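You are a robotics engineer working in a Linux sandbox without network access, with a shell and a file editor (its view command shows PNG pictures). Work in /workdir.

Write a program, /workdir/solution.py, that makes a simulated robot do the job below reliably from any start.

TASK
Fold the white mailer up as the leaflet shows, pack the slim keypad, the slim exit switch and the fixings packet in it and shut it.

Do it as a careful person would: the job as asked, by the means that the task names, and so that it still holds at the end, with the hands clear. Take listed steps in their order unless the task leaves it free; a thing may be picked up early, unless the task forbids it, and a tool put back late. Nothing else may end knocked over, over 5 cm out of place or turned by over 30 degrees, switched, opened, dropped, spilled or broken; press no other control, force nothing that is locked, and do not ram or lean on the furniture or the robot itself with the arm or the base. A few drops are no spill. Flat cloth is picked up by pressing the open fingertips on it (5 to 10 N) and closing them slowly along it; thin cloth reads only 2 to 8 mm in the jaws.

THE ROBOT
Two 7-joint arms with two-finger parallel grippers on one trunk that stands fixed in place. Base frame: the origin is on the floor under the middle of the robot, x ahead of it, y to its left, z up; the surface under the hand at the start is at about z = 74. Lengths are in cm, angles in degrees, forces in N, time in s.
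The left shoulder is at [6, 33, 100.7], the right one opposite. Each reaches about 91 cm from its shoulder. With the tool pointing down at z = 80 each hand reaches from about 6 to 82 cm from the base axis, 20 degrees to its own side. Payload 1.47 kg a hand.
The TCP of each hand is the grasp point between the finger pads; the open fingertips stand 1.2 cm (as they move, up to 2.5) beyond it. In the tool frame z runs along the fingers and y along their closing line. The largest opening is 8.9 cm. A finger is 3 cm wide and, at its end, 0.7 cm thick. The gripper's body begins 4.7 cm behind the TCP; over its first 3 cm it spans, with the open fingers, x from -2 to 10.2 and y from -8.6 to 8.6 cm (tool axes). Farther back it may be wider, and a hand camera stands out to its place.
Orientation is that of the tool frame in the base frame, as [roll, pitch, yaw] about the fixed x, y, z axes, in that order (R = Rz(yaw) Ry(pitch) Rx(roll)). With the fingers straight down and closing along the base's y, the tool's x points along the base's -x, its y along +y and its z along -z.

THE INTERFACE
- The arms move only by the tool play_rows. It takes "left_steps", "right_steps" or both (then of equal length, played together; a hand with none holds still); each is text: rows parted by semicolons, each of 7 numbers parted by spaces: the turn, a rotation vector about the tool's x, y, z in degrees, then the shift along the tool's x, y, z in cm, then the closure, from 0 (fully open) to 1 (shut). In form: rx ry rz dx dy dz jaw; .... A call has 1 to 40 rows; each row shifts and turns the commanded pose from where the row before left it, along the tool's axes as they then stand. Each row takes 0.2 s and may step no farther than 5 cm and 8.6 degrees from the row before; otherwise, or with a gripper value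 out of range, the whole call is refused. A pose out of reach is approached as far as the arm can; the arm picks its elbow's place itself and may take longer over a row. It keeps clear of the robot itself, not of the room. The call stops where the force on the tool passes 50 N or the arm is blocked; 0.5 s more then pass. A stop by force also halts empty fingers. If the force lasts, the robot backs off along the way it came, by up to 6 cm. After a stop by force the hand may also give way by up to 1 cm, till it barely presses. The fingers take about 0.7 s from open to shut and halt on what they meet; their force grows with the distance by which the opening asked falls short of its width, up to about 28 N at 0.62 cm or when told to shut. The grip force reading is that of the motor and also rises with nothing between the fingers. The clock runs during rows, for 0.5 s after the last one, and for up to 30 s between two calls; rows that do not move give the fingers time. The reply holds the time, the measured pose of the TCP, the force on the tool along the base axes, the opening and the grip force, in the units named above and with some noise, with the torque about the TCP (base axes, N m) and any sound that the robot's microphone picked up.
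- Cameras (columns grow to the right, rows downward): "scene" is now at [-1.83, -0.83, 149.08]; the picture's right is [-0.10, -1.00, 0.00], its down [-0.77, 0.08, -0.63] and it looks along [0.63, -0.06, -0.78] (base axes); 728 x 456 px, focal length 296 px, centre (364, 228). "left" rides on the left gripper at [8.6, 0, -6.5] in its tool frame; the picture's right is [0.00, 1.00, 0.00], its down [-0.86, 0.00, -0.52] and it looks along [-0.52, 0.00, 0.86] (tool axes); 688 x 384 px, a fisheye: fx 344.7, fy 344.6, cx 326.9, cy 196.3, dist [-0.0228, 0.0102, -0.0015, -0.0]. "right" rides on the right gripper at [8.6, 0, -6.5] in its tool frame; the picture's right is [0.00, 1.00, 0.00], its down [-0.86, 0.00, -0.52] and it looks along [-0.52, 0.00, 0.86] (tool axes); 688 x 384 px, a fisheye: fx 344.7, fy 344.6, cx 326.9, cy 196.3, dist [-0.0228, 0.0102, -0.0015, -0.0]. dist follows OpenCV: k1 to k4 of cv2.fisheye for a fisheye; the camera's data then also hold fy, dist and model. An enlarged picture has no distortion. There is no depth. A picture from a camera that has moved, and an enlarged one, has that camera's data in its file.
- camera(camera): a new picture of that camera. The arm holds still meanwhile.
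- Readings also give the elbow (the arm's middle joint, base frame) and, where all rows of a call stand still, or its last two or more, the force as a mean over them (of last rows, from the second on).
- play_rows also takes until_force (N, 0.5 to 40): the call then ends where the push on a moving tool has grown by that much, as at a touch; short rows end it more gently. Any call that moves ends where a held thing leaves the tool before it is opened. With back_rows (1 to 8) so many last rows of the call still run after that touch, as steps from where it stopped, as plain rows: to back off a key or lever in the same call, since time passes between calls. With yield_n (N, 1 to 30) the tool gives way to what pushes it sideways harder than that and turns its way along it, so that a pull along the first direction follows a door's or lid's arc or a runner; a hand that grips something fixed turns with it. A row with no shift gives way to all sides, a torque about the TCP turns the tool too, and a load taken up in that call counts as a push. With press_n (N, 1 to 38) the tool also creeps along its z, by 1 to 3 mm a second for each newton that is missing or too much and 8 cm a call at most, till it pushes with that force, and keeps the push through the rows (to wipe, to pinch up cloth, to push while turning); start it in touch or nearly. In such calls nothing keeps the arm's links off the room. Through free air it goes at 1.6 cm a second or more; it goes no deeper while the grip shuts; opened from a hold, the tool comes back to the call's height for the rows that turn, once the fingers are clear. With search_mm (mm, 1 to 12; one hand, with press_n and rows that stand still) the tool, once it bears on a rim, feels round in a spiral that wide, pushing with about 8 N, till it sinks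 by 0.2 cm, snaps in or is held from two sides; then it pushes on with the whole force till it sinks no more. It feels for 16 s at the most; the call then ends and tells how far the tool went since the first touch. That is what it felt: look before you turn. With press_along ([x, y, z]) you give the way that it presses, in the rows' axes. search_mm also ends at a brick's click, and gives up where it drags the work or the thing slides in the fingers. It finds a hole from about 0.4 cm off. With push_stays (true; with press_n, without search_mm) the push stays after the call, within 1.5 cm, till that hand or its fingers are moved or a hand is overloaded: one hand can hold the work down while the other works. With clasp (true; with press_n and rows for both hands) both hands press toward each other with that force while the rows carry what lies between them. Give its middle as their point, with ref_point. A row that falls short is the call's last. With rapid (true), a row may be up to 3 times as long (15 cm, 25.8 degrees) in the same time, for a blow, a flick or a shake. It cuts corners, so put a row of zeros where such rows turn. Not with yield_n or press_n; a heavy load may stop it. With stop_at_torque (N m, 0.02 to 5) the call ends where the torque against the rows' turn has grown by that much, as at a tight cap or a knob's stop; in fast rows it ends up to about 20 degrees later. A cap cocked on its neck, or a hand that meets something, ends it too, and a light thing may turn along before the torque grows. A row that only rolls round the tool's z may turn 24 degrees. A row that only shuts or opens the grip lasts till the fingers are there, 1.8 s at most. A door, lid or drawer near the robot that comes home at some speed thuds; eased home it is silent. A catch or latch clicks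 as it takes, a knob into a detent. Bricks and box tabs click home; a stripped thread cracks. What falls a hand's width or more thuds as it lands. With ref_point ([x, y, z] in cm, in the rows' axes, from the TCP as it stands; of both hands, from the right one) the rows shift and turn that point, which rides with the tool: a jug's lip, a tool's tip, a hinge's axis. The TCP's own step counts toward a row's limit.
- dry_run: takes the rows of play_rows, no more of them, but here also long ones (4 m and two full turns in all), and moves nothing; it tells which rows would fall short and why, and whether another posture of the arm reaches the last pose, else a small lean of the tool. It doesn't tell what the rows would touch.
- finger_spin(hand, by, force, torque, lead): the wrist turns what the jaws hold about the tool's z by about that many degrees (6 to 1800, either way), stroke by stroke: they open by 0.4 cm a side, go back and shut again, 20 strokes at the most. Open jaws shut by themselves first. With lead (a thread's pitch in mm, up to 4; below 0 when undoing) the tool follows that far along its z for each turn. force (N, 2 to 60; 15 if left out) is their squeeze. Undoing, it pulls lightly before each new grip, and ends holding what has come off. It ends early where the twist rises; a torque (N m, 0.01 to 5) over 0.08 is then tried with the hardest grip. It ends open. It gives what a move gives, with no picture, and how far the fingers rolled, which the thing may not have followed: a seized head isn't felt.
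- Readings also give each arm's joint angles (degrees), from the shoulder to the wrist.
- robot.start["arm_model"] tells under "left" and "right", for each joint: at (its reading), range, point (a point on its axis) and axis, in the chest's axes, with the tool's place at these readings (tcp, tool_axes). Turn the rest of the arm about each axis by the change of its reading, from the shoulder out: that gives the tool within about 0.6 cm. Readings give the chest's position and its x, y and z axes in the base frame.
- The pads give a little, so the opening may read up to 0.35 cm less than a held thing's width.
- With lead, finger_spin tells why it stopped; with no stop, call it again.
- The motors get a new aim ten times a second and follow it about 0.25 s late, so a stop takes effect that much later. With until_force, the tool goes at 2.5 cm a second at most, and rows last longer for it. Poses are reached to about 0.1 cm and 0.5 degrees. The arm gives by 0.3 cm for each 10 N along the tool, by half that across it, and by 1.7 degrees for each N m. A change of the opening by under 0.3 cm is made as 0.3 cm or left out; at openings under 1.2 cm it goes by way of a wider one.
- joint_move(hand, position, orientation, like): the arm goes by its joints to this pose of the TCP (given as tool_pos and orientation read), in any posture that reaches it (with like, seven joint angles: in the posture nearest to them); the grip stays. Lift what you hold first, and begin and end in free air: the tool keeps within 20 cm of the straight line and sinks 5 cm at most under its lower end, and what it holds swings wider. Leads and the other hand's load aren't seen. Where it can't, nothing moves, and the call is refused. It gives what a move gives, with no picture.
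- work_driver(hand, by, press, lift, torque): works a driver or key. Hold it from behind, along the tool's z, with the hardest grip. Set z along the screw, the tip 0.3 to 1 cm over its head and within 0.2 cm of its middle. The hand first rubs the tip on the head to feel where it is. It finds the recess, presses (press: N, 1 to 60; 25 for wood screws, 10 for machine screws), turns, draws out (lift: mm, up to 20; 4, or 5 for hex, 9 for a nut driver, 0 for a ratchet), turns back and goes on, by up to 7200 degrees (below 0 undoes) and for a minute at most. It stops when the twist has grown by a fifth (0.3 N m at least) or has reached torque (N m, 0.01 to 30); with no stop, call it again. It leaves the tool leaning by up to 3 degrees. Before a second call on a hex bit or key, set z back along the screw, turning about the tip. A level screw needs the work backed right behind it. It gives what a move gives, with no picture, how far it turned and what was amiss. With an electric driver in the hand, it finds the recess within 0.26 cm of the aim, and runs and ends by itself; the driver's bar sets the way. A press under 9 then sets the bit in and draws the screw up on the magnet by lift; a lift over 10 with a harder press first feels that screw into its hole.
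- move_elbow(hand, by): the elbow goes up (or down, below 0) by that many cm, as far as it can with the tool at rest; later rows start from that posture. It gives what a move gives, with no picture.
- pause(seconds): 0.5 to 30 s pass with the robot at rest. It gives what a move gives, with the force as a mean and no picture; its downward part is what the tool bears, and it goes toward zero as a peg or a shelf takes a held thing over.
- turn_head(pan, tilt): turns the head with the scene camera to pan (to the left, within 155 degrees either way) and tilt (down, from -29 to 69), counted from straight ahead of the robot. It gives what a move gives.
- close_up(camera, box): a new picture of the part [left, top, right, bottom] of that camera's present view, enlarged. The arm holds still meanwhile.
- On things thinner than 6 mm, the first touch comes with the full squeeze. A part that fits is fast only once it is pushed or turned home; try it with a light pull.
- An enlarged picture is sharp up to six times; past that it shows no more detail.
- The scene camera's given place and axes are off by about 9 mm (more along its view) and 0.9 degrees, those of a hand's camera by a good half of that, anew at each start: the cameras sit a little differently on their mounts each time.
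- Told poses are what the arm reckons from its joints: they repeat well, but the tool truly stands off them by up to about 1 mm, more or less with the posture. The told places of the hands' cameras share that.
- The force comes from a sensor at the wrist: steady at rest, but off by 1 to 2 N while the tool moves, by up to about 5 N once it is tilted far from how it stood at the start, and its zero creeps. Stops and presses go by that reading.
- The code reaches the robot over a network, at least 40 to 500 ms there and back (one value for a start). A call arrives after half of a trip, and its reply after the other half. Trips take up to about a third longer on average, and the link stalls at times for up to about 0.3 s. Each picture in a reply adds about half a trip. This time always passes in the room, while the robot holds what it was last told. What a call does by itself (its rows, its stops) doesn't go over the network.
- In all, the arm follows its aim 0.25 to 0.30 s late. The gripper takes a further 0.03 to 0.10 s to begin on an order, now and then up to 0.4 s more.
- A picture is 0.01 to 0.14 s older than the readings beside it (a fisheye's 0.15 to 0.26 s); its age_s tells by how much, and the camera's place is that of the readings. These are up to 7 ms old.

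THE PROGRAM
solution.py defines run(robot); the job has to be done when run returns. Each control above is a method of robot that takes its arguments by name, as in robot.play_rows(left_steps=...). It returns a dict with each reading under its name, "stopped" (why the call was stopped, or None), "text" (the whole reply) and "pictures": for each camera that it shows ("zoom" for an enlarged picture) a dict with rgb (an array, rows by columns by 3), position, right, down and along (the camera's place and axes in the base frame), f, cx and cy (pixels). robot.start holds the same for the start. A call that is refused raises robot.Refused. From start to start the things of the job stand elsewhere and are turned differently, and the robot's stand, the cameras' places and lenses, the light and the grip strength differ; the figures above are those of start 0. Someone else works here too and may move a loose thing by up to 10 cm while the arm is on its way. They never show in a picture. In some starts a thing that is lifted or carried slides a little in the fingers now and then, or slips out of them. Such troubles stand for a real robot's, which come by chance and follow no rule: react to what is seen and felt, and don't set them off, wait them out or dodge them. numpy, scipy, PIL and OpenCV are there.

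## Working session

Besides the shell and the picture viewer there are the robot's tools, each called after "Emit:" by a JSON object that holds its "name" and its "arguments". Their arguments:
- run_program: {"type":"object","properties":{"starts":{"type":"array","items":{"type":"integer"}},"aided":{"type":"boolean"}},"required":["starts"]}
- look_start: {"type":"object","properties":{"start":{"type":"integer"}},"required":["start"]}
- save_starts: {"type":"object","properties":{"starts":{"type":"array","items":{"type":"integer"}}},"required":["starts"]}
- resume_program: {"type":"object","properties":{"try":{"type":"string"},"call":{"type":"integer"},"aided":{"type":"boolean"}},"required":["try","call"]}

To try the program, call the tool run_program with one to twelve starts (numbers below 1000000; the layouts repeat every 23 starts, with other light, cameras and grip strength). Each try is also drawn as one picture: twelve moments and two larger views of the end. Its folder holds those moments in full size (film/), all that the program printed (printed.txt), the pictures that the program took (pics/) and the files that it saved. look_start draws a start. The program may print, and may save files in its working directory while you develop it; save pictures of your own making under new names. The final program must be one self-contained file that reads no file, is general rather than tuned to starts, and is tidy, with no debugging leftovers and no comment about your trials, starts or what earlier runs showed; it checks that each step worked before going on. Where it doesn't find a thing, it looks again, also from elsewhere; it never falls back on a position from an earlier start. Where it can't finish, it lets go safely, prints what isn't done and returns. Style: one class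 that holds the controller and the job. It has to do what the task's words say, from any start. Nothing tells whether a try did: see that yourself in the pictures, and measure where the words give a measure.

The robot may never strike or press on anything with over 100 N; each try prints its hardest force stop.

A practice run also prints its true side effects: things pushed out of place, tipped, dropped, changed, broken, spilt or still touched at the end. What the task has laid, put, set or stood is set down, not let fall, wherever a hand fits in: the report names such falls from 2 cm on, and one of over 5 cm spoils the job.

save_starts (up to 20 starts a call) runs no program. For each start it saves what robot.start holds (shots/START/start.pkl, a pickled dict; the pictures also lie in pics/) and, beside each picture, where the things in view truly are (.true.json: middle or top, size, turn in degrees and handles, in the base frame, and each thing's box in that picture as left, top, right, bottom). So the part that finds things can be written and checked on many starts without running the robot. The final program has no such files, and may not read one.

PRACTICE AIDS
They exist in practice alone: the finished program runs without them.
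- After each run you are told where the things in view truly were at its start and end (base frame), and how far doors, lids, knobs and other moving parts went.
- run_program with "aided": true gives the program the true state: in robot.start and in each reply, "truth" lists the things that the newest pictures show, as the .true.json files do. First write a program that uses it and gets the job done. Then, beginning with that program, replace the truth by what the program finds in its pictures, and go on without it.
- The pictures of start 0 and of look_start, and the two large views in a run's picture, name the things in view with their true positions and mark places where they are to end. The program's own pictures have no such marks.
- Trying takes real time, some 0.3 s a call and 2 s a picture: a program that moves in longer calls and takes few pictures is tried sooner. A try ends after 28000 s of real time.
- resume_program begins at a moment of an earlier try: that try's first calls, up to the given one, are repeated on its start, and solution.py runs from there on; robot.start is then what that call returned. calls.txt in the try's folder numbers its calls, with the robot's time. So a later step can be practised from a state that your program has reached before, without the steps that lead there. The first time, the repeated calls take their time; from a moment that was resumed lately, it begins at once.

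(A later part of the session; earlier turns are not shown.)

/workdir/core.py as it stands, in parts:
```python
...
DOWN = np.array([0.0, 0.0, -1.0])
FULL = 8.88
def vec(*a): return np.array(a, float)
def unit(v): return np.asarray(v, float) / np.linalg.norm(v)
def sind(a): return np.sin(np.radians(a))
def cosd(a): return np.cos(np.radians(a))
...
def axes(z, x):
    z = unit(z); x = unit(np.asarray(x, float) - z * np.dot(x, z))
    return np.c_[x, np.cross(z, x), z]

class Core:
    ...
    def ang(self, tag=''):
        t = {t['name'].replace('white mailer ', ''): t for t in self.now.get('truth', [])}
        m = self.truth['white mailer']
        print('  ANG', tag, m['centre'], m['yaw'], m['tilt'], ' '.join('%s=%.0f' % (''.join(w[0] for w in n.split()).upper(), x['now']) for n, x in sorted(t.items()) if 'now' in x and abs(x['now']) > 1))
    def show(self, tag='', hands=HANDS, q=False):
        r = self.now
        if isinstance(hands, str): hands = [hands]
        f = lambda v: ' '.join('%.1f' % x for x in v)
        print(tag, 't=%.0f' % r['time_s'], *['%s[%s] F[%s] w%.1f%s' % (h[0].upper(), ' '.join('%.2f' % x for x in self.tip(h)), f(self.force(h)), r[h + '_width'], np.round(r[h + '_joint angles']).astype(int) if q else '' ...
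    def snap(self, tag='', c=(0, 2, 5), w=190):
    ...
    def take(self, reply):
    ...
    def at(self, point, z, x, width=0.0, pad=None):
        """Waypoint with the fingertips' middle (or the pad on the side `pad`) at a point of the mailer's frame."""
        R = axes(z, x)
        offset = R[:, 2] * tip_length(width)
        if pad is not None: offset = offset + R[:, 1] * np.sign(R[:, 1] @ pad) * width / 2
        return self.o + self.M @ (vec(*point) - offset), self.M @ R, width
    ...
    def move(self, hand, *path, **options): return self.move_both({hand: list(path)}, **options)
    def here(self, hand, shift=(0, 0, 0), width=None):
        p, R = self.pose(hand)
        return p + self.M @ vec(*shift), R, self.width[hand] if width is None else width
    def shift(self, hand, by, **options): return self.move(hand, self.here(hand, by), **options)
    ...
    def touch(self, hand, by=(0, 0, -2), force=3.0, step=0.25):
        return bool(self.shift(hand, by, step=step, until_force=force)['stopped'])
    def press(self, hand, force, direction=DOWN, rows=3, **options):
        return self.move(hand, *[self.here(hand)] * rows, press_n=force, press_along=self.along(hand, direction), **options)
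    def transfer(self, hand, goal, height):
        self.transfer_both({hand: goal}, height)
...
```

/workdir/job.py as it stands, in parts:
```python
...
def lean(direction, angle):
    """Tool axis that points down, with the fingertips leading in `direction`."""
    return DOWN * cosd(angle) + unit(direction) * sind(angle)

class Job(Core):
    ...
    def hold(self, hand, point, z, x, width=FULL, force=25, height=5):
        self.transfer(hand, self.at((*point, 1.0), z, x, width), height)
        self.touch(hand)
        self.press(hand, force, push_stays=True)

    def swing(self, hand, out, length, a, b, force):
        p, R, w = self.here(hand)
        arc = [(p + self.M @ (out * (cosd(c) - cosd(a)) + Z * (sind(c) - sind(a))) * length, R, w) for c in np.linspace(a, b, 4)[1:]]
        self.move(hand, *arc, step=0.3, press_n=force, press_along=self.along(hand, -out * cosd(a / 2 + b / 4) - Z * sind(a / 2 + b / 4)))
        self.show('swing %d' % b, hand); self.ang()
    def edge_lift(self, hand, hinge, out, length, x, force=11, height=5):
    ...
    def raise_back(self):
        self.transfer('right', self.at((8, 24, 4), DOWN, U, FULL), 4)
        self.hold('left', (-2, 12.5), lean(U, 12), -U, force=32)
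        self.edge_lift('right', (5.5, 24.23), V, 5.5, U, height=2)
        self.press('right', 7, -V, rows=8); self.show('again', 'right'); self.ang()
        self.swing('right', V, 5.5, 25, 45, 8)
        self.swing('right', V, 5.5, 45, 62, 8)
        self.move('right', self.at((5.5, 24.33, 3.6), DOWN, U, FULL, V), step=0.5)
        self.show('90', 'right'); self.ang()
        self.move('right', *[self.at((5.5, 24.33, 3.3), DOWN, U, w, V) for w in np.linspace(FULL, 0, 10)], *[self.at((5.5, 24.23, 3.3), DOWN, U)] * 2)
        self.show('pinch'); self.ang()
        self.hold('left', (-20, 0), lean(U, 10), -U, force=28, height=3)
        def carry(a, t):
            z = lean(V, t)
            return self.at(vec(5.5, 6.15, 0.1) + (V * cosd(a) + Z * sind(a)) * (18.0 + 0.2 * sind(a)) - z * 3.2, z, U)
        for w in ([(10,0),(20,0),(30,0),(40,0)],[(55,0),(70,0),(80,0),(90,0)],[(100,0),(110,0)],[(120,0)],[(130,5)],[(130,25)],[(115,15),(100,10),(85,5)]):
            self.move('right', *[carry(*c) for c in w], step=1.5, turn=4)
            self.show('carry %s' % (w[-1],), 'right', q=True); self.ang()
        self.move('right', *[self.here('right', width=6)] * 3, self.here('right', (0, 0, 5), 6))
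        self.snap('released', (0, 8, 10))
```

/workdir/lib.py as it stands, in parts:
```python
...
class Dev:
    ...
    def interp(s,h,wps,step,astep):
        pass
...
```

Emit:
{"name": "resume_program", "arguments": {"try": "014_start0", "call": 20, "aided": true}}

```text
start 0: the program ran to its end; ended at 123 s after 30 calls; force stops 0; side effects: mb box left inner is still touched; picture: runs/020_start0/film.png
truly, at the start (base frame, cm): white mailer middle [54.0, -1.3, 74.1], turned -93.0 degrees; slim keypad middle [58.5, 37.0, 74.8], turned 156.0 degrees; white mailer inside top [54.4, -1.4, 74.3], turned -93.0 degrees; slim exit switch middle [47.3, -33.1, 74.8], turned -26.0 degrees; fixings packet middle [67.3, -23.6, 74.8], turned -59.0 degrees; white mailer right inner wall middle [52.8, -21.4, 74.1], turned to 0.0 degrees (shut 90.0, open 0.0); white mailer right wall top middle [53.0, -18.1, 74.1], turned to 0.0 degrees (shut 90.0, open 0.0); white mailer right outer wall middle [53.2, -14.7, 74.1], turned to 0.0 degrees (shut 90.0, open 0.0); white mailer right front ear middle [44.2, -13.5, 74.1], turned to -0.0 degrees (shut 90.0, open 0.0); white mailer right back ear middle [62.3, -14.6, 74.1], turned to 0.0 degrees (shut 90.0, open 0.0); white mailer front wall middle [44.8, -0.8, 74.1], turned to 0.0 degrees (shut 90.0, open 0.0); white mailer right lid wing middle [71.6, -13.9, 74.1], turned to 0.0 degrees (shut 90.0, open 0.0); white mailer left front ear middle [45.7, 11.9, 74.1], turned to -0.0 degrees (shut 90.0, open 0.0); white mailer back wall middle [63.2, -1.9, 74.1], turned to -0.0 degrees (shut 90.0, open 0.0); white mailer left outer wall middle [54.8, 12.0, 74.1], turned to 0.0 degrees (shut 90.0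, open 0.0); white mailer left wall top middle [55.0, 15.4, 74.1], turned to 0.0 degrees (shut 90.0, open 0.0)
truly, at the end (base frame, cm): white mailer middle [44.8, -6.8, 74.2], turned -91.0 degrees; slim keypad middle [58.5, 37.0, 74.8], turned 156.0 degrees; white mailer inside top [45.2, -6.8, 74.3], turned -91.0 degrees; slim exit switch middle [50.1, -46.0, 74.8], turned 90.0 degrees; fixings packet middle [67.3, -23.7, 74.8], turned -59.0 degrees; white mailer left inner wall middle [45.1, 13.3, 74.1], turned to 0.1 degrees (shut 90.0, open 0.0); white mailer left wall top middle [45.1, 9.9, 74.1], turned to -0.1 degrees (shut 90.0, open 0.0); white mailer left outer wall middle [45.0, 6.6, 74.2], turned to -0.0 degrees (shut 90.0, open 0.0); white mailer left back ear middle [52.5, 5.8, 76.8], turned to 0.1 degrees (shut 90.0, open 0.0); white mailer left front ear middle [35.9, 6.1, 74.2], turned to 1.0 degrees (shut 90.0, open 0.0); white mailer tuck flap middle [59.7, -7.1, 92.9], turned to 5.8 degrees (shut 90.0, open 0.0); white mailer left lid wing middle [56.5, 4.4, 85.1], turned to 0.0 degrees (shut 90.0, open 0.0); white mailer lid middle [56.2, -7.1, 85.0], turned to 1.0 degrees (shut 90.0, open 0.0); white mailer right lid wing middle [56.1, -18.5, 85.1], turned to 0.1 degrees (shut 90.0, open 0.0); white mailer back wall middle [52.3, -7.0, 76.9], turned to 63.3 degrees (shut 90.0, open 0.0); white mailer front wall middle [35.6, -6.7, 74.2], turned to 0.0 degrees (shut 90.0, open 0.0)
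truly, parts that move: white mailer right inner wall turns from 90 (shut) to 0 (open) degrees: 0 at the start, 0 to 0 on the way, 0 at the end; white mailer right wall top turns from 90 (shut) to 0 (open) degrees: 0 at the start, 0 to 0 on the way, -0 at the end; white mailer right outer wall turns from 90 (shut) to 0 (open) degrees: 0 at the start, 0 to 0 on the way, 0 at the end; white mailer right front ear turns from 90 (shut) to 0 (open) degrees: -0 at the start, -0 to 0.1 on the way, 0.1 at the end; white mailer right back ear turns from 90 (shut) to 0 (open) degrees: 0 at the start, 0 to 0 on the way, 0 at the end; white mailer front wall turns from 90 (shut) to 0 (open) degrees: 0 at the start, 0 to 0 on the way, 0 at the end; white mailer right lid wing turns from 90 (shut) to 0 (open) degrees: 0 at the start, 0 to 0.1 on the way, 0.1 at the end; white mailer left front ear turns from 90 (shut) to 0 (open) degrees: -0 at the start, -0 to 1 on the way, 1 at the end
edge t=75 R[5.65 25.29 0.62] F[0.3 10.6 -0.7] w8.9
swing 20 t=77 R[5.72 24.88 2.31] F[1.0 9.7 -1.3] w8.9
  ANG  [45.0, -6.7, 74.2] -91.0 0 TF=21
swing 45 t=80 R[5.70 23.29 4.43] F[1.4 7.7 2.1] w8.9
  ANG  [45.0, -6.7, 74.2] -91.0 0 TF=49
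  ANG rest [45.0, -6.7, 74.2] -91.0 0 TF=22
again t=85 R[5.29 24.73 0.88] F[-0.2 5.7 1.7] w8.9
  ANG  [45.0, -6.7, 74.2] -91.0 0 TF=25
swing 45 t=87 R[5.28 23.58 2.52] F[-0.0 7.4 1.7] w8.9
  ANG  [45.0, -6.7, 74.2] -91.0 0 TF=46
swing 62 t=89 R[5.30 22.24 3.46] F[-0.1 6.1 2.7] w8.9
  ANG  [45.0, -6.7, 74.2] -91.0 0 TF=64
90 t=91 R[5.43 19.77 3.37] F[-1.9 5.6 -0.2] w8.9
  ANG  [45.0, -6.7, 74.2] -91.0 0 TF=93
pinch t=94 L[-1.71 12.77 0.57] F[-6.7 -7.8 31.5] w9.0 R[5.60 24.19 3.33] F[-0.3 4.2 1.2] w0.3
  ANG  [45.0, -6.7, 74.2] -92.0 0 TF=91
carry (40, 0) t=104 R[5.54 20.00 14.89] F[2.0 1.4 -1.0] w0.3[  7  34  16  81 -10  67 116]
  ANG  [44.8, -6.8, 74.5] -91.0 0 BW=30 LIW=2 LOW=-3 LWT=1 L=12 TF=48
carry (90, 0) t=108 R[5.53 6.25 21.53] F[1.7 1.7 -0.8] w0.3[  6   5  20 109  -2  66 117]
  ANG  [44.7, -6.8, 74.3] -91.0 0 BW=84 LOW=-2 L=8
carry (110, 0) t=110 R[5.49 -0.09 20.42] F[1.8 2.2 -0.7] w0.3[  7  -6  21 123   2  63 118]
  ANG  [44.7, -6.8, 74.2] -91.0 0 BW=104 L=7 TF=-21
carry (120, 0) t=112 R[5.56 -2.99 19.06] F[2.1 1.9 0.3] w0.3[  8 -10  21 129   4  60 118]
  ANG  [44.7, -6.8, 74.2] -91.0 0 BW=115 L=7 TF=-31
carry (130, 5) t=113 R[5.52 -5.92 17.23] F[3.7 -0.0 2.4] w0.3[ 10 -18  23 140   6  53 120]
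  ANG  [44.7, -6.8, 74.2] -91.0 0 BW=125 L=7 TF=-37
carry (130, 25) t=115 R[5.59 -6.86 16.89] F[3.5 -2.7 4.1] w0.3[ 10 -33  31 158   2  32 130]
  ANG  [44.8, -6.8, 74.2] -91.0 0 L=7 TF=-17
carry (85, 5) t=118 R[5.30 7.48 21.46] F[2.5 0.4 1.5] w0.3[  2   4  24 112  -4  60 119]
  ANG  [44.8, -6.8, 74.3] -91.0 1 BW=82 L=4 TF=10
  ANG released [44.8, -6.8, 74.2] -91.0 0 BW=63 TF=6
```

```bash
cd /workdir; python3 - <<'E'
s=open('job.py').read()
a=s.index('        self.hold(\'left\', (-20, 0)')
s=s[:a]+'''        self.hold('left', (-18.7, 0), lean(U, 10), -U, force=33, height=3)
        def carry(a): return self.at(vec(5.5, 6.15, 3.3) + (V * cosd(a) + Z * sind(a)) * (18.05 + 0.15 * sind(a)), DOWN, U)
        for w in (range(6, 161, 11), (165, 170), (173,), (176,), range(165, 84, -10)):
            self.move('right', *[carry(c) for c in w], step=1.5)
            self.show('carry %s' % (w[-1],), 'right'); self.ang()
        self.move('right', *[self.here('right', width=5)] * 3, self.here('right', (0, 0, 5), 5))
        self.snap('released', (0, 4, 8))

    def raise_front(self):
        def spot(a):
            tilt = 30 * np.clip((130 - a) / 60, 0, 1)
            z = lean(V, tilt)
            radial = -V * cosd(a) + Z * sind(a)
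            if a < 90 - tilt: edge = radial * 6.05 + z * np.interp(a, (-12, 45), (2.6, 1.2))
            else: edge = radial * np.interp(a, (60, 130), (4.85, 4.5))
            edge = edge + vec(-5, -6.15, 0.1) - 0.1 * (V * sind(a) + Z * cosd(a))
            return self.at(edge - 1.5 * (V * cosd(tilt) + Z * sind(tilt)), z, -V)
        p, R, w = spot(-12)
        self.move('right', self.at((8, -14, 22), DOWN, -V), self.at((-2, -17, 8), lean(V, 30), -V), (p - self.M @ V * 2, R, w))
        self.show('under', 'right', q=True)
        for w in ((-12, -4, 4, 12, 20), range(30, 91, 10), range(100, 161, 10)):
            self.move('right', *[spot(a) for a in w], step=0.6, turn=3)
            self.show('front %d' % w[-1], 'right'); self.ang()
        self.touch('right', (0, 0, -1.3), force=9, step=0.15)
        self.show('flat', 'right'); self.ang()
        self.move('right', *[spot(a) for a in range(160, 69, -15)], step=0.8, turn=4)
        self.shift('right', (0, -2, 6))
        self.snap('front', (0, 4, 8))

    def fold_ear(self, hand, side, end):
        """end: +1 for the back wall's ear, -1 for the front wall's."""
        def spot(a, height=2.0, gap=0.0):
            radial = U * side * cosd(a) - V * end * sind(a)
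            push = -U * side * sind(a) - V * end * cosd(a)
            if end > 0:
                outward, forward = np.interp(a, (0, 25, 60, 90, 140), (50, 48, 28, 14, 0)), np.interp(a, (0, 25, 60, 150), (-3, 0, 14, 18))
                radius = np.interp(a, (0, 60), (4.3, 3.6))
            else:
                outward, forward = np.interp(a, (0, 60, 100, 150), (0, 14, 14, 0)), np.interp(a, (0, 60, 130, 170), (12, 5, -5, -8))
                radius = 3.6
            z = unit(DOWN - U * side * np.tan(np.radians(outward)) + V * np.tan(np.radians(forward)))
            R = axes(z, -V)
            reach = 1.5 * abs(R[:, 0] @ push) + 0.55 * abs(R[:, 1] @ push) + 0.1 + gap
            return self.at(vec(10 * side, 6.15 * end, height) + radial * radius - push * reach, z, -V)
        p, R, w = spot(0, gap=1.8)
        if end > 0: self.move(hand, self.at((20 * side, -3, 10), lean(-U * side, 30), -V), (p + self.M @ vec(5 * side, -3, 3), R, w), (p + self.M @ vec(5 * side, 0, 2), R, w), (p, R, w))
        else: self.transfer(hand, (p, R, w), 8)
        for w in (range(0, 46, 15), range(60, 91, 15), range(105, 151, 15)):
            self.move(hand, *[spot(a) for a in w], step=0.7, turn=4)
            self.show('ear %d' % w[-1], hand); self.ang()
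        self.move(hand, spot(165), spot(180), step=0.2, until_force=5)
        self.show('ear end', hand); self.ang()
        self.move(hand, *[spot(a) for a in range(150, 89, -15)], spot(78), step=0.9, turn=5)
        self.shift(hand, (3 * side, 0, 0)); self.ang('ear rest')

    def roll_side(self, hand, side):
        out = U * side
        outside = self.at(out * 23.85 + Z * 0.7, lean(-out, 3), -V, FULL, out)
        self.transfer(hand, outside, 8)
        self.touch(hand, force=2.5)
        self.press(hand, 7, -out, rows=10)
        self.show('edge', hand)
        self.swing(hand, out, 12.7, 0, 15, 7)
        self.swing(hand, out, 12.7, 15, 38, 7)
        self.shift(hand, out * 5 - Z * 2.5, step=1)
        self.ang('rest')
        z = lean(-out, 45)
        self.move(hand, self.at(out * 26 + Z * 9, lean(-out, 10), -V, 6), self.at(out * 27 + Z * 6, z, -V), self.at(out * 25 + Z * 1.3, z, -V), self.at(out * 22 + Z * 1.3, z, -V), step=2)
        def lead(point, tilt, width): return self.at(point, lean(-out, tilt), -V, width, -out)
        for w in (range(15, 56, 10), range(65, 86, 10)):
            self.move(hand, *[lead(out * (10.9 + 10.8 * cosd(a)) + Z * 10.8 * sind(a), 45, np.interp(a, (35, 85), (0, 5))) for a in w], step=1)
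            self.show('raise %d' % w[-1], hand); self.ang()
        def roll(b):
            inner = out * (10.0 - 4.3 * sind(b)) + Z * (6.35 + 4.3 * cosd(b))
            outer = out * 10.5 + Z * 4.6
            d = inner - outer
            tilt = np.degrees(np.arctan2(d[2], -d @ out))
            if tilt > 45: return lead(inner + Z * 0.1 + out * 0.4 * cosd(b), 45, 5.2)
            return lead(inner, max(tilt, 0), np.linalg.norm(d) if tilt > 0 else -d @ out)
        for w in ((0, 15, 30, 45), (60, 75, 90), (105, 120), (135, 150)):
            self.move(hand, *[roll(b) for b in w], step=0.5, turn=3)
            self.show('roll %d' % w[-1], hand); self.ang()
        for w in (1.6, 1.0, 0.6):
            self.move(hand, *[self.at(out * 10.45 + Z * 2.0, DOWN, -V, w, out)] * 4, step=0.5)
            self.show('pinch', hand); print(self.now[hand + '_grasp_force']); self.ang()
        self.move(hand, *[self.at(out * 10 + Z * 2.5, DOWN, -V, 4)] * 3, self.at(out * 10 + Z * 9, DOWN, -V, 4))
        self.snap('rolled', (0, 4, 8))
'''
s=s.replace("self.show('swing %d' % b, hand); self.ang()","if abs(out[0]) > .5: self.show('swing %d' % b, hand); self.ang()")
open('job.py','w').write(s)
s=open('core.py').read()
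s=s.replace("print('  ANG', tag, m['centre'], m['yaw'], m['tilt'], ","print('   ', tag, *m['centre'][:2], int(m['yaw']), 'tilt%d' % m['tilt'] if m['tilt'] else '', ")
open('core.py','w').write(s)
E
cat > solution.py <<'E'
import sys; sys.path.insert(0,'/workdir')
from job import *
def run(robot):
    j=Job(robot)
    j.raise_back()
    j.raise_front()
E
```

```text
(no output)
```

Emit:
{"name": "resume_program", "arguments": {"try": "014_start0", "call": 20, "aided": true}}

```text
start 0: the program ran to its end; ended at 156 s after 38 calls; force stops 0; side effects: mb box left inner is still touched; picture: runs/021_start0/film.png
truly, at the start (base frame, cm): white mailer middle [54.0, -1.3, 74.1], turned -93.0 degrees; slim keypad middle [58.5, 37.0, 74.8], turned 156.0 degrees; white mailer inside top [54.4, -1.4, 74.3], turned -93.0 degrees; slim exit switch middle [47.3, -33.1, 74.8], turned -26.0 degrees; fixings packet middle [67.3, -23.6, 74.8], turned -59.0 degrees; white mailer right inner wall middle [52.8, -21.4, 74.1], turned to 0.0 degrees (shut 90.0, open 0.0); white mailer right wall top middle [53.0, -18.1, 74.1], turned to 0.0 degrees (shut 90.0, open 0.0); white mailer right outer wall middle [53.2, -14.7, 74.1], turned to 0.0 degrees (shut 90.0, open 0.0); white mailer right front ear middle [44.2, -13.5, 74.1], turned to -0.0 degrees (shut 90.0, open 0.0); white mailer right back ear middle [62.3, -14.6, 74.1], turned to 0.0 degrees (shut 90.0, open 0.0); white mailer front wall middle [44.8, -0.8, 74.1], turned to 0.0 degrees (shut 90.0, open 0.0); white mailer right lid wing middle [71.6, -13.9, 74.1], turned to 0.0 degrees (shut 90.0, open 0.0); white mailer left front ear middle [45.7, 11.9, 74.1], turned to -0.0 degrees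 (shut 90.0, open 0.0); white mailer back wall middle [63.2, -1.9, 74.1], turned to -0.0 degrees (shut 90.0, open 0.0); white mailer left outer wall middle [54.8, 12.0, 74.1], turned to 0.0 degrees (shut 90.0, open 0.0); white mailer left wall top middle [55.0, 15.4, 74.1], turned to 0.0 degrees (shut 90.0, open 0.0)
truly, at the end (base frame, cm): white mailer middle [57.8, -1.9, 74.3], turned -61.0 degrees; slim keypad middle [58.5, 37.0, 74.8], turned 156.0 degrees; white mailer inside top [58.1, -1.7, 74.4], turned -61.0 degrees; slim exit switch middle [50.1, -46.0, 74.8], turned 90.0 degrees; fixings packet middle [67.3, -23.7, 74.8], turned -59.0 degrees; white mailer left wall top middle [49.6, 12.8, 74.1], turned to -0.2 degrees (shut 90.0, open 0.0); white mailer left inner wall middle [48.0, 15.7, 74.1], turned to 0.2 degrees (shut 90.0, open 0.0); white mailer left outer wall middle [51.3, 9.8, 74.2], turned to 0.7 degrees (shut 90.0, open 0.0); white mailer left front ear middle [43.7, 4.8, 74.3], turned to 1.4 degrees (shut 90.0, open 0.0); white mailer left back ear middle [58.0, 12.8, 76.8], turned to -7.3 degrees (shut 90.0, open 0.0); white mailer left lid wing middle [58.8, 12.0, 86.1], turned to 0.1 degrees (shut 90.0, open 0.0); white mailer front wall middle [49.8, -6.3, 74.4], turned to 2.6 degrees (shut 90.0, open 0.0); white mailer back wall middle [63.9, 1.6, 77.2], turned to 73.3 degrees (shut 90.0, open 0.0); white mailer lid middle [64.4, 2.0, 86.1], turned to 19.0 degrees (shut 90.0, open 0.0); white mailer tuck flap middle [65.0, 2.5, 94.6], turned to -24.8 degrees (shut 90.0, open 0.0); white mailer right front ear middle [56.1, -17.4, 74.6], turned to 0.1 degrees (shut 90.0, open 0.0)
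truly, parts that move: white mailer right inner wall turns from 90 (shut) to 0 (open) degrees: 0 at the start, 0 to 0 on the way, 0 at the end; white mailer right wall top turns from 90 (shut) to 0 (open) degrees: 0 at the start, 0 to 0 on the way, -0 at the end; white mailer right outer wall turns from 90 (shut) to 0 (open) degrees: 0 at the start, 0 to 0 on the way, 0 at the end; white mailer right front ear turns from 90 (shut) to 0 (open) degrees: -0 at the start, -0 to 0.1 on the way, 0.1 at the end; white mailer right back ear turns from 90 (shut) to 0 (open) degrees: 0 at the start, 0 to 0 on the way, 0 at the end; white mailer front wall turns from 90 (shut) to 0 (open) degrees: 0 at the start, 0 to 12.4 on the way, 2.6 at the end; white mailer right lid wing turns from 90 (shut) to 0 (open) degrees: 0 at the start, 0 to 0.1 on the way, 0.1 at the end; white mailer left front ear turns from 90 (shut) to 0 (open) degrees: -0 at the start, -0 to 1.4 on the way, 1.4 at the end
edge t=75 R[5.66 25.26 0.47] F[0.2 10.0 -0.2] w8.9
    rest 45.0 -6.6 -91  TF=21
again t=84 R[5.30 24.69 0.84] F[-0.5 6.1 1.2] w8.9
     45.0 -6.6 -91  TF=25
90 t=91 R[5.46 19.74 3.37] F[-1.4 5.6 -0.2] w8.9
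     45.0 -6.6 -91  TF=93
pinch t=94 L[-1.66 12.81 0.56] F[-6.3 -7.8 31.5] w9.0 R[5.55 24.19 3.30] F[-0.4 3.9 1.5] w0.3
     45.0 -6.6 -92  TF=90
carry 160 t=111 R[5.53 -10.67 9.47] F[6.4 2.5 2.9] w0.3
     44.6 -6.8 -91  LBE=-7 L=29 TF=-78
carry 170 t=113 R[5.42 -11.47 6.52] F[5.3 5.4 3.5] w0.4
     44.4 -6.9 -92  LBE=-13 L=40 TF=-90
carry 173 t=114 R[5.38 -11.65 5.68] F[0.2 6.9 4.1] w0.4
     44.3 -6.9 -93  LBE=-16 L=41 TF=-93
carry 176 t=115 R[5.35 -11.72 4.60] F[1.7 9.1 4.8] w0.5
     44.2 -6.9 -93  LBE=-20 L=44 TF=-97
carry 85 t=121 R[5.34 7.79 20.61] F[4.9 -0.1 5.6] w0.3
     44.8 -6.9 -91 tilt1 BW=59 LBE=-6 L=39 TF=-10
    released 44.8 -6.9 -91  BW=72 LBE=-6 L=20 TF=-24
   TEXT right hand out of reach, approached as far as the arm can: row 3 (row 3: the arm would meet the robot's body; short by 0.7 cm and 0.0 degrees)
under t=136 R[-4.86 -14.15 -3.60] F[-0.3 -1.3 0.6] w0.0[-59 -33 120 151 -46  -1 -64]
front 20 t=140 R[-4.99 -12.44 -0.31] F[-1.8 -3.8 -1.2] w0.0
     44.8 -6.6 -91 tilt10 BW=72 FW=4 LBE=-6 LIW=6 LOW=-1 LWT=5 L=20
front 90 t=144 R[-4.65 -7.95 4.08] F[4.2 -9.9 -0.6] w0.0
     50.5 -3.7 -78 tilt32 BW=72 FW=12 LBE=-6 LIW=14 LOW=4 LWT=14 L=19
front 160 t=148 R[-4.92 -3.12 1.81] F[6.0 -3.1 -0.2] w0.0
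     57.3 -1.3 -61 tilt19 BW=73 FW=11 LBE=-7 LFE=1 LIW=7 LOW=5 LWT=7 L=19
flat t=150 R[-4.96 -3.09 0.59] F[4.8 -2.5 -0.9] w0.0
     57.7 -1.7 -61 tilt9 BW=73 FW=9 LBE=-7 LFE=1 LIW=5 LWT=4 L=19
    front 57.8 -1.9 -61 tilt1 BW=73 FW=3 LBE=-7 LFE=1 L=19 TF=-25
```

```bash
cd /workdir; python3 - <<'E'
s=open('job.py').read()
a=s.index('        def carry(a)');b=s.index('    def fold_ear')
s=s[:a]+'''        def carry(a, width=0.0): return self.at(vec(5.5, 6.15, 3.3) + (V * cosd(a) + Z * sind(a)) * 18.1 + V * 0.1 * (width > 0), DOWN, U, width, V)
        def push(a): return self.at(vec(5.5, 6.25, 0.1) + (V * cosd(a) + Z * sind(a)) * 20.2, DOWN, U, 4.5, V)
        self.move('right', *[carry(a) for a in range(7, 78, 10)], step=1.5)
        self.show('carry', 'right'); self.ang()
        self.move('right', *[carry(77, w) for w in (1, 2, 3, 4.5)])
        for w in (range(90, 131, 10), range(140, 171, 10), (176,), (180,), (183,), range(170, 69, -10)):
            self.move('right', *[push(c) for c in w], step=1.8)
            self.show('push %s' % (w[-1],), 'right'); self.ang()
        self.move('right', self.here('right', (0, 0, 6)))
        self.snap('released', (0, 4, 8))

    def raise_front(self):
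        def spot(a):
            tilt = 22 * np.clip((130 - a) / 60, 0, 1)
            z = lean(V, tilt)
            radial = -V * cosd(a) + Z * sind(a)
            if a < 90 - tilt: edge = radial * 6.05 + z * np.interp(a, (-12, 50), (3.0, 1.2))
            else: edge = radial * np.interp(a, (70, 130), (4.85, 4.5))
            edge = edge + vec(-6, -6.15, 0.1) - 0.1 * (V * sind(a) + Z * cosd(a))
            return self.at(edge - 1.5 * (V * cosd(tilt) + Z * sind(tilt)), z, -V)
        self.transfer('left', self.at((-18, -6, 10), DOWN, -V, 0), 8)
        self.move('right', self.at((24, 8, 26), DOWN, U, 7), self.at((24, -4, 14), DOWN, -V, 7))
        self.hold('right', (8.5, 2), DOWN, -V, 7, force=33, height=8)
        p, R, w = spot(-12)
        self.move('left', self.at((-8, -15, 8), lean(V, 15), -V), (p + self.M @ (Z * 5 - V * 1.5), R, w), (p - self.M @ V * 1.5, R, w))
        self.show('under', q=True)
        for w in ((-12, -4, 4, 12, 20), range(30, 91, 10), range(100, 161, 10)):
            self.move('left', *[spot(a) for a in w], step=0.6, turn=3)
            self.show('front %d' % w[-1], 'left'); self.ang()
        self.touch('left', (0, 0, -1.3), force=9, step=0.15)
        self.show('flat', 'left'); self.ang()
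        self.move('left', *[spot(a) for a in range(160, 69, -15)], step=0.8, turn=4)
        self.shift('left', (0, -1.5, 6))
        self.snap('front', (0, 4, 8))

'''+s[b:]
open('job.py','w').write(s)
E
cat runs/021_start0/calls.txt | sed -n 30,48p | tr '\n' ';'
```

```text
30 79.9 s play_rows;31 81.9 s play_rows;32 84.3 s play_rows;33 86.9 s play_rows;34 88.9 s play_rows;35 90.8 s play_rows;36 94.0 s play_rows;37 95.2 s play_rows;38 98.2 s play_rows;39 99.5 s play_rows;40 100.9 s play_rows;41 109.8 s play_rows;42 111.4 s play_rows;43 113.0 s play_rows;44 114.0 s play_rows;45 115.0 s play_rows;46 121.2 s play_rows;47 124.9 s play_rows;48 125.2 s camera;
```

Emit:
{"name": "resume_program", "arguments": {"try": "014_start0", "call": 20, "aided": true}}

```text
start 0: the program ran to its end; ended at 175 s after 46 calls; force stops 0; side effects: mb box is still touched; mb box right side is still touched; picture: runs/022_start0/film.png
truly, at the start (base frame, cm): white mailer middle [54.0, -1.3, 74.1], turned -93.0 degrees; slim keypad middle [58.5, 37.0, 74.8], turned 156.0 degrees; white mailer inside top [54.4, -1.4, 74.3], turned -93.0 degrees; slim exit switch middle [47.3, -33.1, 74.8], turned -26.0 degrees; fixings packet middle [67.3, -23.6, 74.8], turned -59.0 degrees; white mailer right inner wall middle [52.8, -21.4, 74.1], turned to 0.0 degrees (shut 90.0, open 0.0); white mailer right wall top middle [53.0, -18.1, 74.1], turned to 0.0 degrees (shut 90.0, open 0.0); white mailer right outer wall middle [53.2, -14.7, 74.1], turned to 0.0 degrees (shut 90.0, open 0.0); white mailer right front ear middle [44.2, -13.5, 74.1], turned to -0.0 degrees (shut 90.0, open 0.0); white mailer right back ear middle [62.3, -14.6, 74.1], turned to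 0.0 degrees (shut 90.0, open 0.0); white mailer front wall middle [44.8, -0.8, 74.1], turned to 0.0 degrees (shut 90.0, open 0.0); white mailer right lid wing middle [71.6, -13.9, 74.1], turned to 0.0 degrees (shut 90.0, open 0.0); white mailer left front ear middle [45.7, 11.9, 74.1], turned to -0.0 degrees (shut 90.0, open 0.0); white mailer back wall middle [63.2, -1.9, 74.1], turned to -0.0 degrees (shut 90.0, open 0.0); white mailer left outer wall middle [54.8, 12.0, 74.1], turned to 0.0 degrees (shut 90.0, open 0.0); white mailer left wall top middle [55.0, 15.4, 74.1], turned to 0.0 degrees (shut 90.0, open 0.0)
truly, at the end (base frame, cm): white mailer middle [45.3, -6.6, 74.1], turned -92.0 degrees; slim keypad middle [58.5, 37.0, 74.8], turned 156.0 degrees; white mailer inside top [45.7, -6.7, 74.3], turned -92.0 degrees; slim exit switch middle [50.1, -46.0, 74.8], turned 90.0 degrees; fixings packet middle [67.3, -23.7, 74.8], turned -59.0 degrees; white mailer right outer wall middle [44.9, -20.0, 74.1], turned to -0.0 degrees (shut 90.0, open 0.0); white mailer right back ear middle [52.7, -19.6, 76.6], turned to -1.1 degrees (shut 90.0, open 0.0); white mailer right wall top middle [44.7, -23.4, 74.1], turned to 0.1 degrees (shut 90.0, open 0.0); white mailer back wall middle [53.1, -6.9, 76.7], turned to 57.3 degrees (shut 90.0, open 0.0); white mailer right front ear middle [37.0, -18.6, 77.0], turned to -35.1 degrees (shut 90.0, open 0.0); white mailer front wall middle [39.0, -6.4, 77.2], turned to 86.7 degrees (shut 90.0, open 0.0); white mailer left front ear middle [37.9, 5.9, 77.0], turned to -35.1 degrees (shut 90.0, open 0.0); white mailer right inner wall middle [44.6, -26.7, 74.2], turned to 0.0 degrees (shut 90.0, open 0.0); white mailer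 right lid wing middle [56.1, -18.5, 85.1], turned to 0.1 degrees (shut 90.0, open 0.0); white mailer lid middle [56.5, -7.0, 85.0], turned to 15.8 degrees (shut 90.0, open 0.0); white mailer left outer wall middle [45.8, 6.7, 74.2], turned to 0.0 degrees (shut 90.0, open 0.0)
truly, parts that move: white mailer right inner wall turns from 90 (shut) to 0 (open) degrees: 0 at the start, 0 to 0 on the way, 0 at the end; white mailer right wall top turns from 90 (shut) to 0 (open) degrees: 0 at the start, 0 to 0.1 on the way, 0.1 at the end; white mailer right outer wall turns from 90 (shut) to 0 (open) degrees: 0 at the start, 0 to 0 on the way, -0 at the end; white mailer right front ear turns from 90 (shut) to 0 (open) degrees: -0 at the start, -67.9 to 0.2 on the way, -35.1 at the end; white mailer right back ear turns from 90 (shut) to 0 (open) degrees: 0 at the start, -1.1 to 0 on the way, -1.1 at the end; white mailer front wall turns from 90 (shut) to 0 (open) degrees: 0 at the start, -3.2 to 157.3 on the way, 86.7 at the end; white mailer right lid wing turns from 90 (shut) to 0 (open) degrees: 0 at the start, 0 to 0.1 on the way, 0.1 at the end; white mailer left front ear turns from 90 (shut) to 0 (open) degrees: -0 at the start, -67.9 to 0.1 on the way, -35.1 at the end
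edge t=75 R[5.66 25.26 0.47] F[0.2 10.0 -0.2] w8.9
    rest 45.0 -6.6 -91  TF=21
again t=84 R[5.30 24.69 0.84] F[-0.5 6.1 1.2] w8.9
     45.0 -6.6 -91  TF=25
90 t=91 R[5.46 19.74 3.37] F[-1.4 5.6 -0.2] w8.9
     45.0 -6.6 -91  TF=93
pinch t=94 L[-1.66 12.81 0.56] F[-6.3 -7.8 31.5] w9.0 R[5.55 24.19 3.30] F[-0.4 3.9 1.5] w0.3
     45.0 -6.6 -92  TF=90
carry t=106 R[5.57 10.30 20.86] F[1.4 1.9 -0.8] w0.3
     44.7 -6.8 -91  BW=70 L=9 TF=12
push 130 t=112 R[5.45 -9.05 15.63] F[0.3 0.2 1.5] w4.5
     44.7 -6.8 -91  L=11 TF=72
push 170 t=114 R[5.44 -15.98 3.59] F[0.3 -0.7 1.9] w4.5
     44.7 -6.8 -91  LBE=-2 L=30 TF=68
push 176 t=116 R[5.52 -16.15 1.46] F[0.0 -1.5 1.2] w4.5
     44.7 -6.8 -91  LBE=-3 L=36 TF=67
push 180 t=116 R[5.52 -16.15 0.19] F[0.1 -0.8 1.4] w4.5
     44.7 -6.8 -91  LBE=-4 L=40 TF=67
push 183 t=118 R[5.52 -16.28 -0.99] F[-0.5 -1.7 2.7] w4.5
     44.7 -6.8 -91  FW=-3 LBE=-5 LOW=-1 L=42 TF=64
push 70 t=123 R[5.53 11.10 19.04] F[-0.0 0.8 1.6] w4.5
     44.8 -6.8 -91  BW=44 LBE=-1 L=16 RBE=-1 TF=53
    released 44.8 -6.8 -91  BW=57 LBE=-1 L=16 TF=43
under t=155 L[-5.96 -13.86 -4.61] F[-0.0 0.4 -0.2] w0.0[ 12  28  43 140 -88  35 -50] R[8.38 2.01 0.21] F[3.4 -12.5 34.0] w7.5[  25   18   -1  134    0   29 -154]
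front 20 t=158 L[-6.09 -12.62 -0.59] F[0.4 -2.2 -2.8] w0.0
     45.2 -6.7 -92  BW=57 FW=12 L=16 RBE=-1
front 90 t=163 L[-5.92 -7.73 4.68] F[0.3 -3.6 0.6] w0.0
     45.3 -6.6 -92  BW=57 FW=83 L=16 RBE=-1
front 160 t=166 L[-5.92 -3.47 2.62] F[-4.6 -9.8 19.4] w0.0
     45.3 -6.6 -92  BW=57 FW=147 LFE=-25 RBE=-1 RFE=-25
flat t=169 L[-5.87 -3.05 1.97] F[-2.4 -4.5 5.6] w0.0
     45.3 -6.6 -92  BW=57 FW=157 LFE=-68 RBE=-1 RFE=-68
    front 45.3 -6.6 -92  BW=57 FW=87 LFE=-35 L=16 RBE=-1 RFE=-35
```

```bash
cd /workdir; python3 - <<'E'
s=open('job.py').read()
a=s.index('        def carry(a');b=s.index('    def raise_front')
s=s[:a]+'''        def carry(a): return self.at(vec(5.5, 6.15, 3.3) + (V * cosd(a) + Z * sind(a)) * (18.1 + 0.1 * sind(a)), DOWN, U)
        for w in (range(6, 127, 10), (136,), (143,), range(135, 74, -10)):
            self.move('right', *[carry(a) for a in w], step=1.5)
            self.show('carry %d' % w[-1], 'right'); self.ang()
        self.move('right', *[self.here('right', width=5)] * 3, self.here('right', (0, 0, 5), 5))
        self.snap('released', (0, 4, 8))

'''+s[b:]
a=s.index("        for w in ((-12, -4");b=s.index("        self.shift('left', (0, -1.5, 6))")
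s=s[:a]+'''        for w in ((-12, -4, 4, 12, 20, *range(30, 121, 10)), (130,), (138,)):
            self.move('left', *[spot(a) for a in w], step=0.6, turn=3)
            self.show('front %d' % w[-1], 'left'); self.ang()
        self.move('left', *[spot(a) for a in range(130, 54, -15)], step=0.8, turn=4); self.ang('once')
        self.move('left', *[spot(a) for a in range(63, 139, 15)], step=0.8, turn=4); self.show('again', 'left')
        self.take(self.robot.pause(seconds=30)); self.show('dwell', 'left'); self.ang()
        self.move('left', *[spot(a) for a in range(130, 54, -15)], step=0.8, turn=4)
'''+s[b:]
open('job.py','w').write(s)
E
cat > solution.py <<'E'
import sys; sys.path.insert(0,'/workdir')
from job import *
def run(robot):
    j=Job(robot)
    j.raise_back()
    j.raise_front()
    j.fold_ear('left',-1,-1)
    j.fold_ear('left',-1,1)
    j.snap('',(0,4,8))
E
```

```text
(no output)
```

Emit:
{"name": "resume_program", "arguments": {"try": "014_start0", "call": 20, "aided": true}}

```text
start 0: the program ran to its end; ended at 239 s after 59 calls; force stops 0; side effects: mb box is still touched; mb box right side is still touched; picture: runs/023_start0/film.png
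truly, at the start (base frame, cm): white mailer middle [54.0, -1.3, 74.1], turned -93.0 degrees; slim keypad middle [58.5, 37.0, 74.8], turned 156.0 degrees; white mailer inside top [54.4, -1.4, 74.3], turned -93.0 degrees; slim exit switch middle [47.3, -33.1, 74.8], turned -26.0 degrees; fixings packet middle [67.3, -23.6, 74.8], turned -59.0 degrees; white mailer right inner wall middle [52.8, -21.4, 74.1], turned to 0.0 degrees (shut 90.0, open 0.0); white mailer right wall top middle [53.0, -18.1, 74.1], turned to 0.0 degrees (shut 90.0, open 0.0); white mailer right outer wall middle [53.2, -14.7, 74.1], turned to 0.0 degrees (shut 90.0, open 0.0); white mailer right front ear middle [44.2, -13.5, 74.1], turned to -0.0 degrees (shut 90.0, open 0.0); white mailer right back ear middle [62.3, -14.6, 74.1], turned to 0.0 degrees (shut 90.0, open 0.0); white mailer front wall middle [44.8, -0.8, 74.1], turned to 0.0 degrees (shut 90.0, open 0.0); white mailer right lid wing middle [71.6, -13.9, 74.1], turned to 0.0 degrees (shut 90.0, open 0.0); white mailer left front ear middle [45.7, 11.9, 74.1], turned to -0.0 degrees (shut 90.0, open 0.0); white mailer back wall middle [63.2, -1.9, 74.1], turned to -0.0 degrees (shut 90.0, open 0.0); white mailer left outer wall middle [54.8, 12.0, 74.1], turned to 0.0 degrees (shut 90.0, open 0.0); white mailer left wall top middle [55.0, 15.4, 74.1], turned to 0.0 degrees (shut 90.0, open 0.0)
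truly, at the end (base frame, cm): white mailer middle [45.7, -7.4, 74.1], turned -93.0 degrees; slim keypad middle [58.5, 37.0, 74.8], turned 156.0 degrees; white mailer inside top [46.1, -7.4, 74.3], turned -93.0 degrees; slim exit switch middle [50.1, -46.0, 74.8], turned 90.0 degrees; fixings packet middle [67.3, -23.7, 74.8], turned -59.0 degrees; white mailer left wall top middle [46.6, 9.3, 74.2], turned to -0.2 degrees (shut 90.0, open 0.0); white mailer left outer wall middle [46.4, 6.0, 74.2], turned to 0.0 degrees (shut 90.0, open 0.0); white mailer left inner wall middle [46.8, 12.7, 74.2], turned to 0.2 degrees (shut 90.0, open 0.0); white mailer right outer wall middle [44.9, -20.8, 74.1], turned to -0.0 degrees (shut 90.0, open 0.0); white mailer right back ear middle [52.8, -20.6, 76.5], turned to -1.3 degrees (shut 90.0, open 0.0); white mailer left back ear middle [51.9, 2.9, 78.1], turned to 75.9 degrees (shut 90.0, open 0.0); white mailer left front ear middle [41.1, 2.6, 78.0], turned to 94.1 degrees (shut 90.0, open 0.0); white mailer right wall top middle [44.7, -24.2, 74.1], turned to 0.2 degrees (shut 90.0, open 0.0); white mailer back wall middle [53.6, -7.9, 76.7], turned to 54.9 degrees (shut 90.0, open 0.0); white mailer right front ear middle [37.4, -19.7, 76.7], turned to 0.2 degrees (shut 90.0, open 0.0); white mailer right inner wall middle [44.5, -27.5, 74.2], turned to 0.0 degrees (shut 90.0, open 0.0)
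truly, parts that move: white mailer right inner wall turns from 90 (shut) to 0 (open) degrees: 0 at the start, 0 to 0 on the way, 0 at the end; white mailer right wall top turns from 90 (shut) to 0 (open) degrees: 0 at the start, 0 to 0.2 on the way, 0.2 at the end; white mailer right outer wall turns from 90 (shut) to 0 (open) degrees: 0 at the start, 0 to 0 on the way, -0 at the end; white mailer right front ear turns from 90 (shut) to 0 (open) degrees: -0 at the start, -0 to 0.2 on the way, 0.2 at the end; white mailer right back ear turns from 90 (shut) to 0 (open) degrees: 0 at the start, -1.3 to 0 on the way, -1.3 at the end; white mailer front wall turns from 90 (shut) to 0 (open) degrees: 0 at the start, 0 to 132.5 on the way, 61.9 at the end; white mailer right lid wing turns from 90 (shut) to 0 (open) degrees: 0 at the start, 0 to 0.1 on the way, 0.1 at the end; white mailer left front ear turns from 90 (shut) to 0 (open) degrees: -0 at the start, -0 to 172 on the way, 94.1 at the end
edge t=75 R[5.65 25.29 0.62] F[0.3 10.6 -0.7] w8.9
    rest 45.0 -6.7 -91  TF=22
again t=85 R[5.29 24.73 0.88] F[-0.2 5.7 1.7] w8.9
     45.0 -6.7 -91  TF=25
90 t=91 R[5.43 19.77 3.37] F[-1.9 5.6 -0.2] w8.9
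     45.0 -6.7 -91  TF=93
pinch t=94 L[-1.71 12.77 0.57] F[-6.7 -7.8 31.5] w9.0 R[5.60 24.19 3.33] F[-0.3 4.2 1.2] w0.3
     45.0 -6.7 -92  TF=91
carry 126 t=110 R[5.55 -4.59 18.00] F[0.7 1.3 1.1] w0.3
     44.7 -6.8 -91  BW=121 L=7 TF=-37
carry 136 t=111 R[5.55 -6.91 15.98] F[1.7 -0.9 3.7] w0.3
     44.7 -6.8 -91  BW=131 L=7 TF=-47
carry 143 t=112 R[5.56 -8.39 14.24] F[4.1 -0.5 3.5] w0.3
     44.8 -6.8 -91  LBE=-1 L=10 TF=-56
carry 75 t=117 R[5.56 10.90 20.73] F[3.2 0.7 1.7] w0.3
     44.8 -6.8 -91  BW=72 LBE=-1 L=3 TF=15
    released 44.8 -6.8 -91  BW=68 LBE=-1 L=1 TF=4
under t=150 L[-5.98 -13.88 -4.60] F[0.3 0.6 -0.1] w0.0[ 12  28  44 140 -88  36 -50] R[8.44 2.10 0.24] F[3.3 -13.3 33.7] w7.4[  27   18   -3  134    1   28 -156]
front 120 t=158 L[-5.86 -5.61 4.13] F[0.5 -3.4 2.2] w0.0
     45.4 -6.7 -92  BW=67 FW=111 RBE=-1
front 130 t=159 L[-5.91 -4.76 3.65] F[1.7 -2.7 2.9] w0.0
     45.4 -6.7 -92  BW=67 FW=124 RBE=-1
front 138 t=160 L[-5.98 -4.31 3.27] F[1.4 -2.0 3.2] w0.0
     45.4 -6.7 -92  BW=67 FW=132 RBE=-1
    once 45.4 -6.7 -92  BW=67 FW=68 L=1 RBE=-1
again t=166 L[-6.00 -4.47 3.39] F[1.1 -2.2 3.1] w0.0
dwell t=197 L[-6.00 -4.38 3.33] F[0.1 -1.7 2.8] w0.0
     45.4 -6.7 -92  BW=67 FW=131 RBE=-1
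    front 45.4 -6.7 -92  BW=67 FW=77 L=1 RBE=-1
ear 45 t=208 L[-13.61 -4.57 2.09] F[-1.0 -0.3 -0.4] w0.0
     45.4 -6.7 -92  BW=67 FW=82 LFE=41 RBE=-1
ear 90 t=210 L[-10.71 -2.62 1.95] F[-1.8 -0.2 -0.8] w0.0
     45.4 -6.7 -92  BW=67 FW=84 LBE=-1 LFE=102 RBE=-1
ear 150 t=212 L[-7.67 -2.88 2.03] F[-0.4 0.7 -0.7] w0.0
     45.4 -6.7 -92  BW=67 FW=72 LBE=-1 LFE=153 RBE=-1
ear end t=215 L[-6.46 -4.50 1.99] F[-1.4 2.1 0.5] w0.0
     45.4 -6.7 -92  BW=67 FW=56 LFE=172 RBE=-1
    ear rest 45.4 -6.7 -92  BW=67 LBE=-1 LFE=94 RBE=-1
ear 45 t=225 L[-12.70 3.54 1.85] F[-1.7 0.5 0.1] w0.0
     45.7 -7.4 -93  BW=69 LBE=60 LFE=94 RBE=-1
ear 90 t=228 L[-10.79 2.61 1.99] F[-1.0 1.0 -0.4] w0.0
     45.7 -7.4 -93  BW=64 LBE=85 LFE=94 RBE=-1
ear 150 t=230 L[-7.64 2.92 2.12] F[-0.4 0.3 0.4] w0.0
     45.7 -7.4 -93  BW=61 FW=62 LBE=120 LFE=94 RBE=-1
ear end t=234 L[-6.37 4.59 1.91] F[-0.4 0.3 0.1] w0.0
     45.7 -7.4 -93  BW=56 LBE=146 LFE=94 RBE=-1
    ear rest 45.7 -7.4 -93  BW=55 LBE=76 LFE=94 RBE=-1
     45.7 -7.4 -93  BW=55 LBE=76 LFE=94 RBE=-1
```

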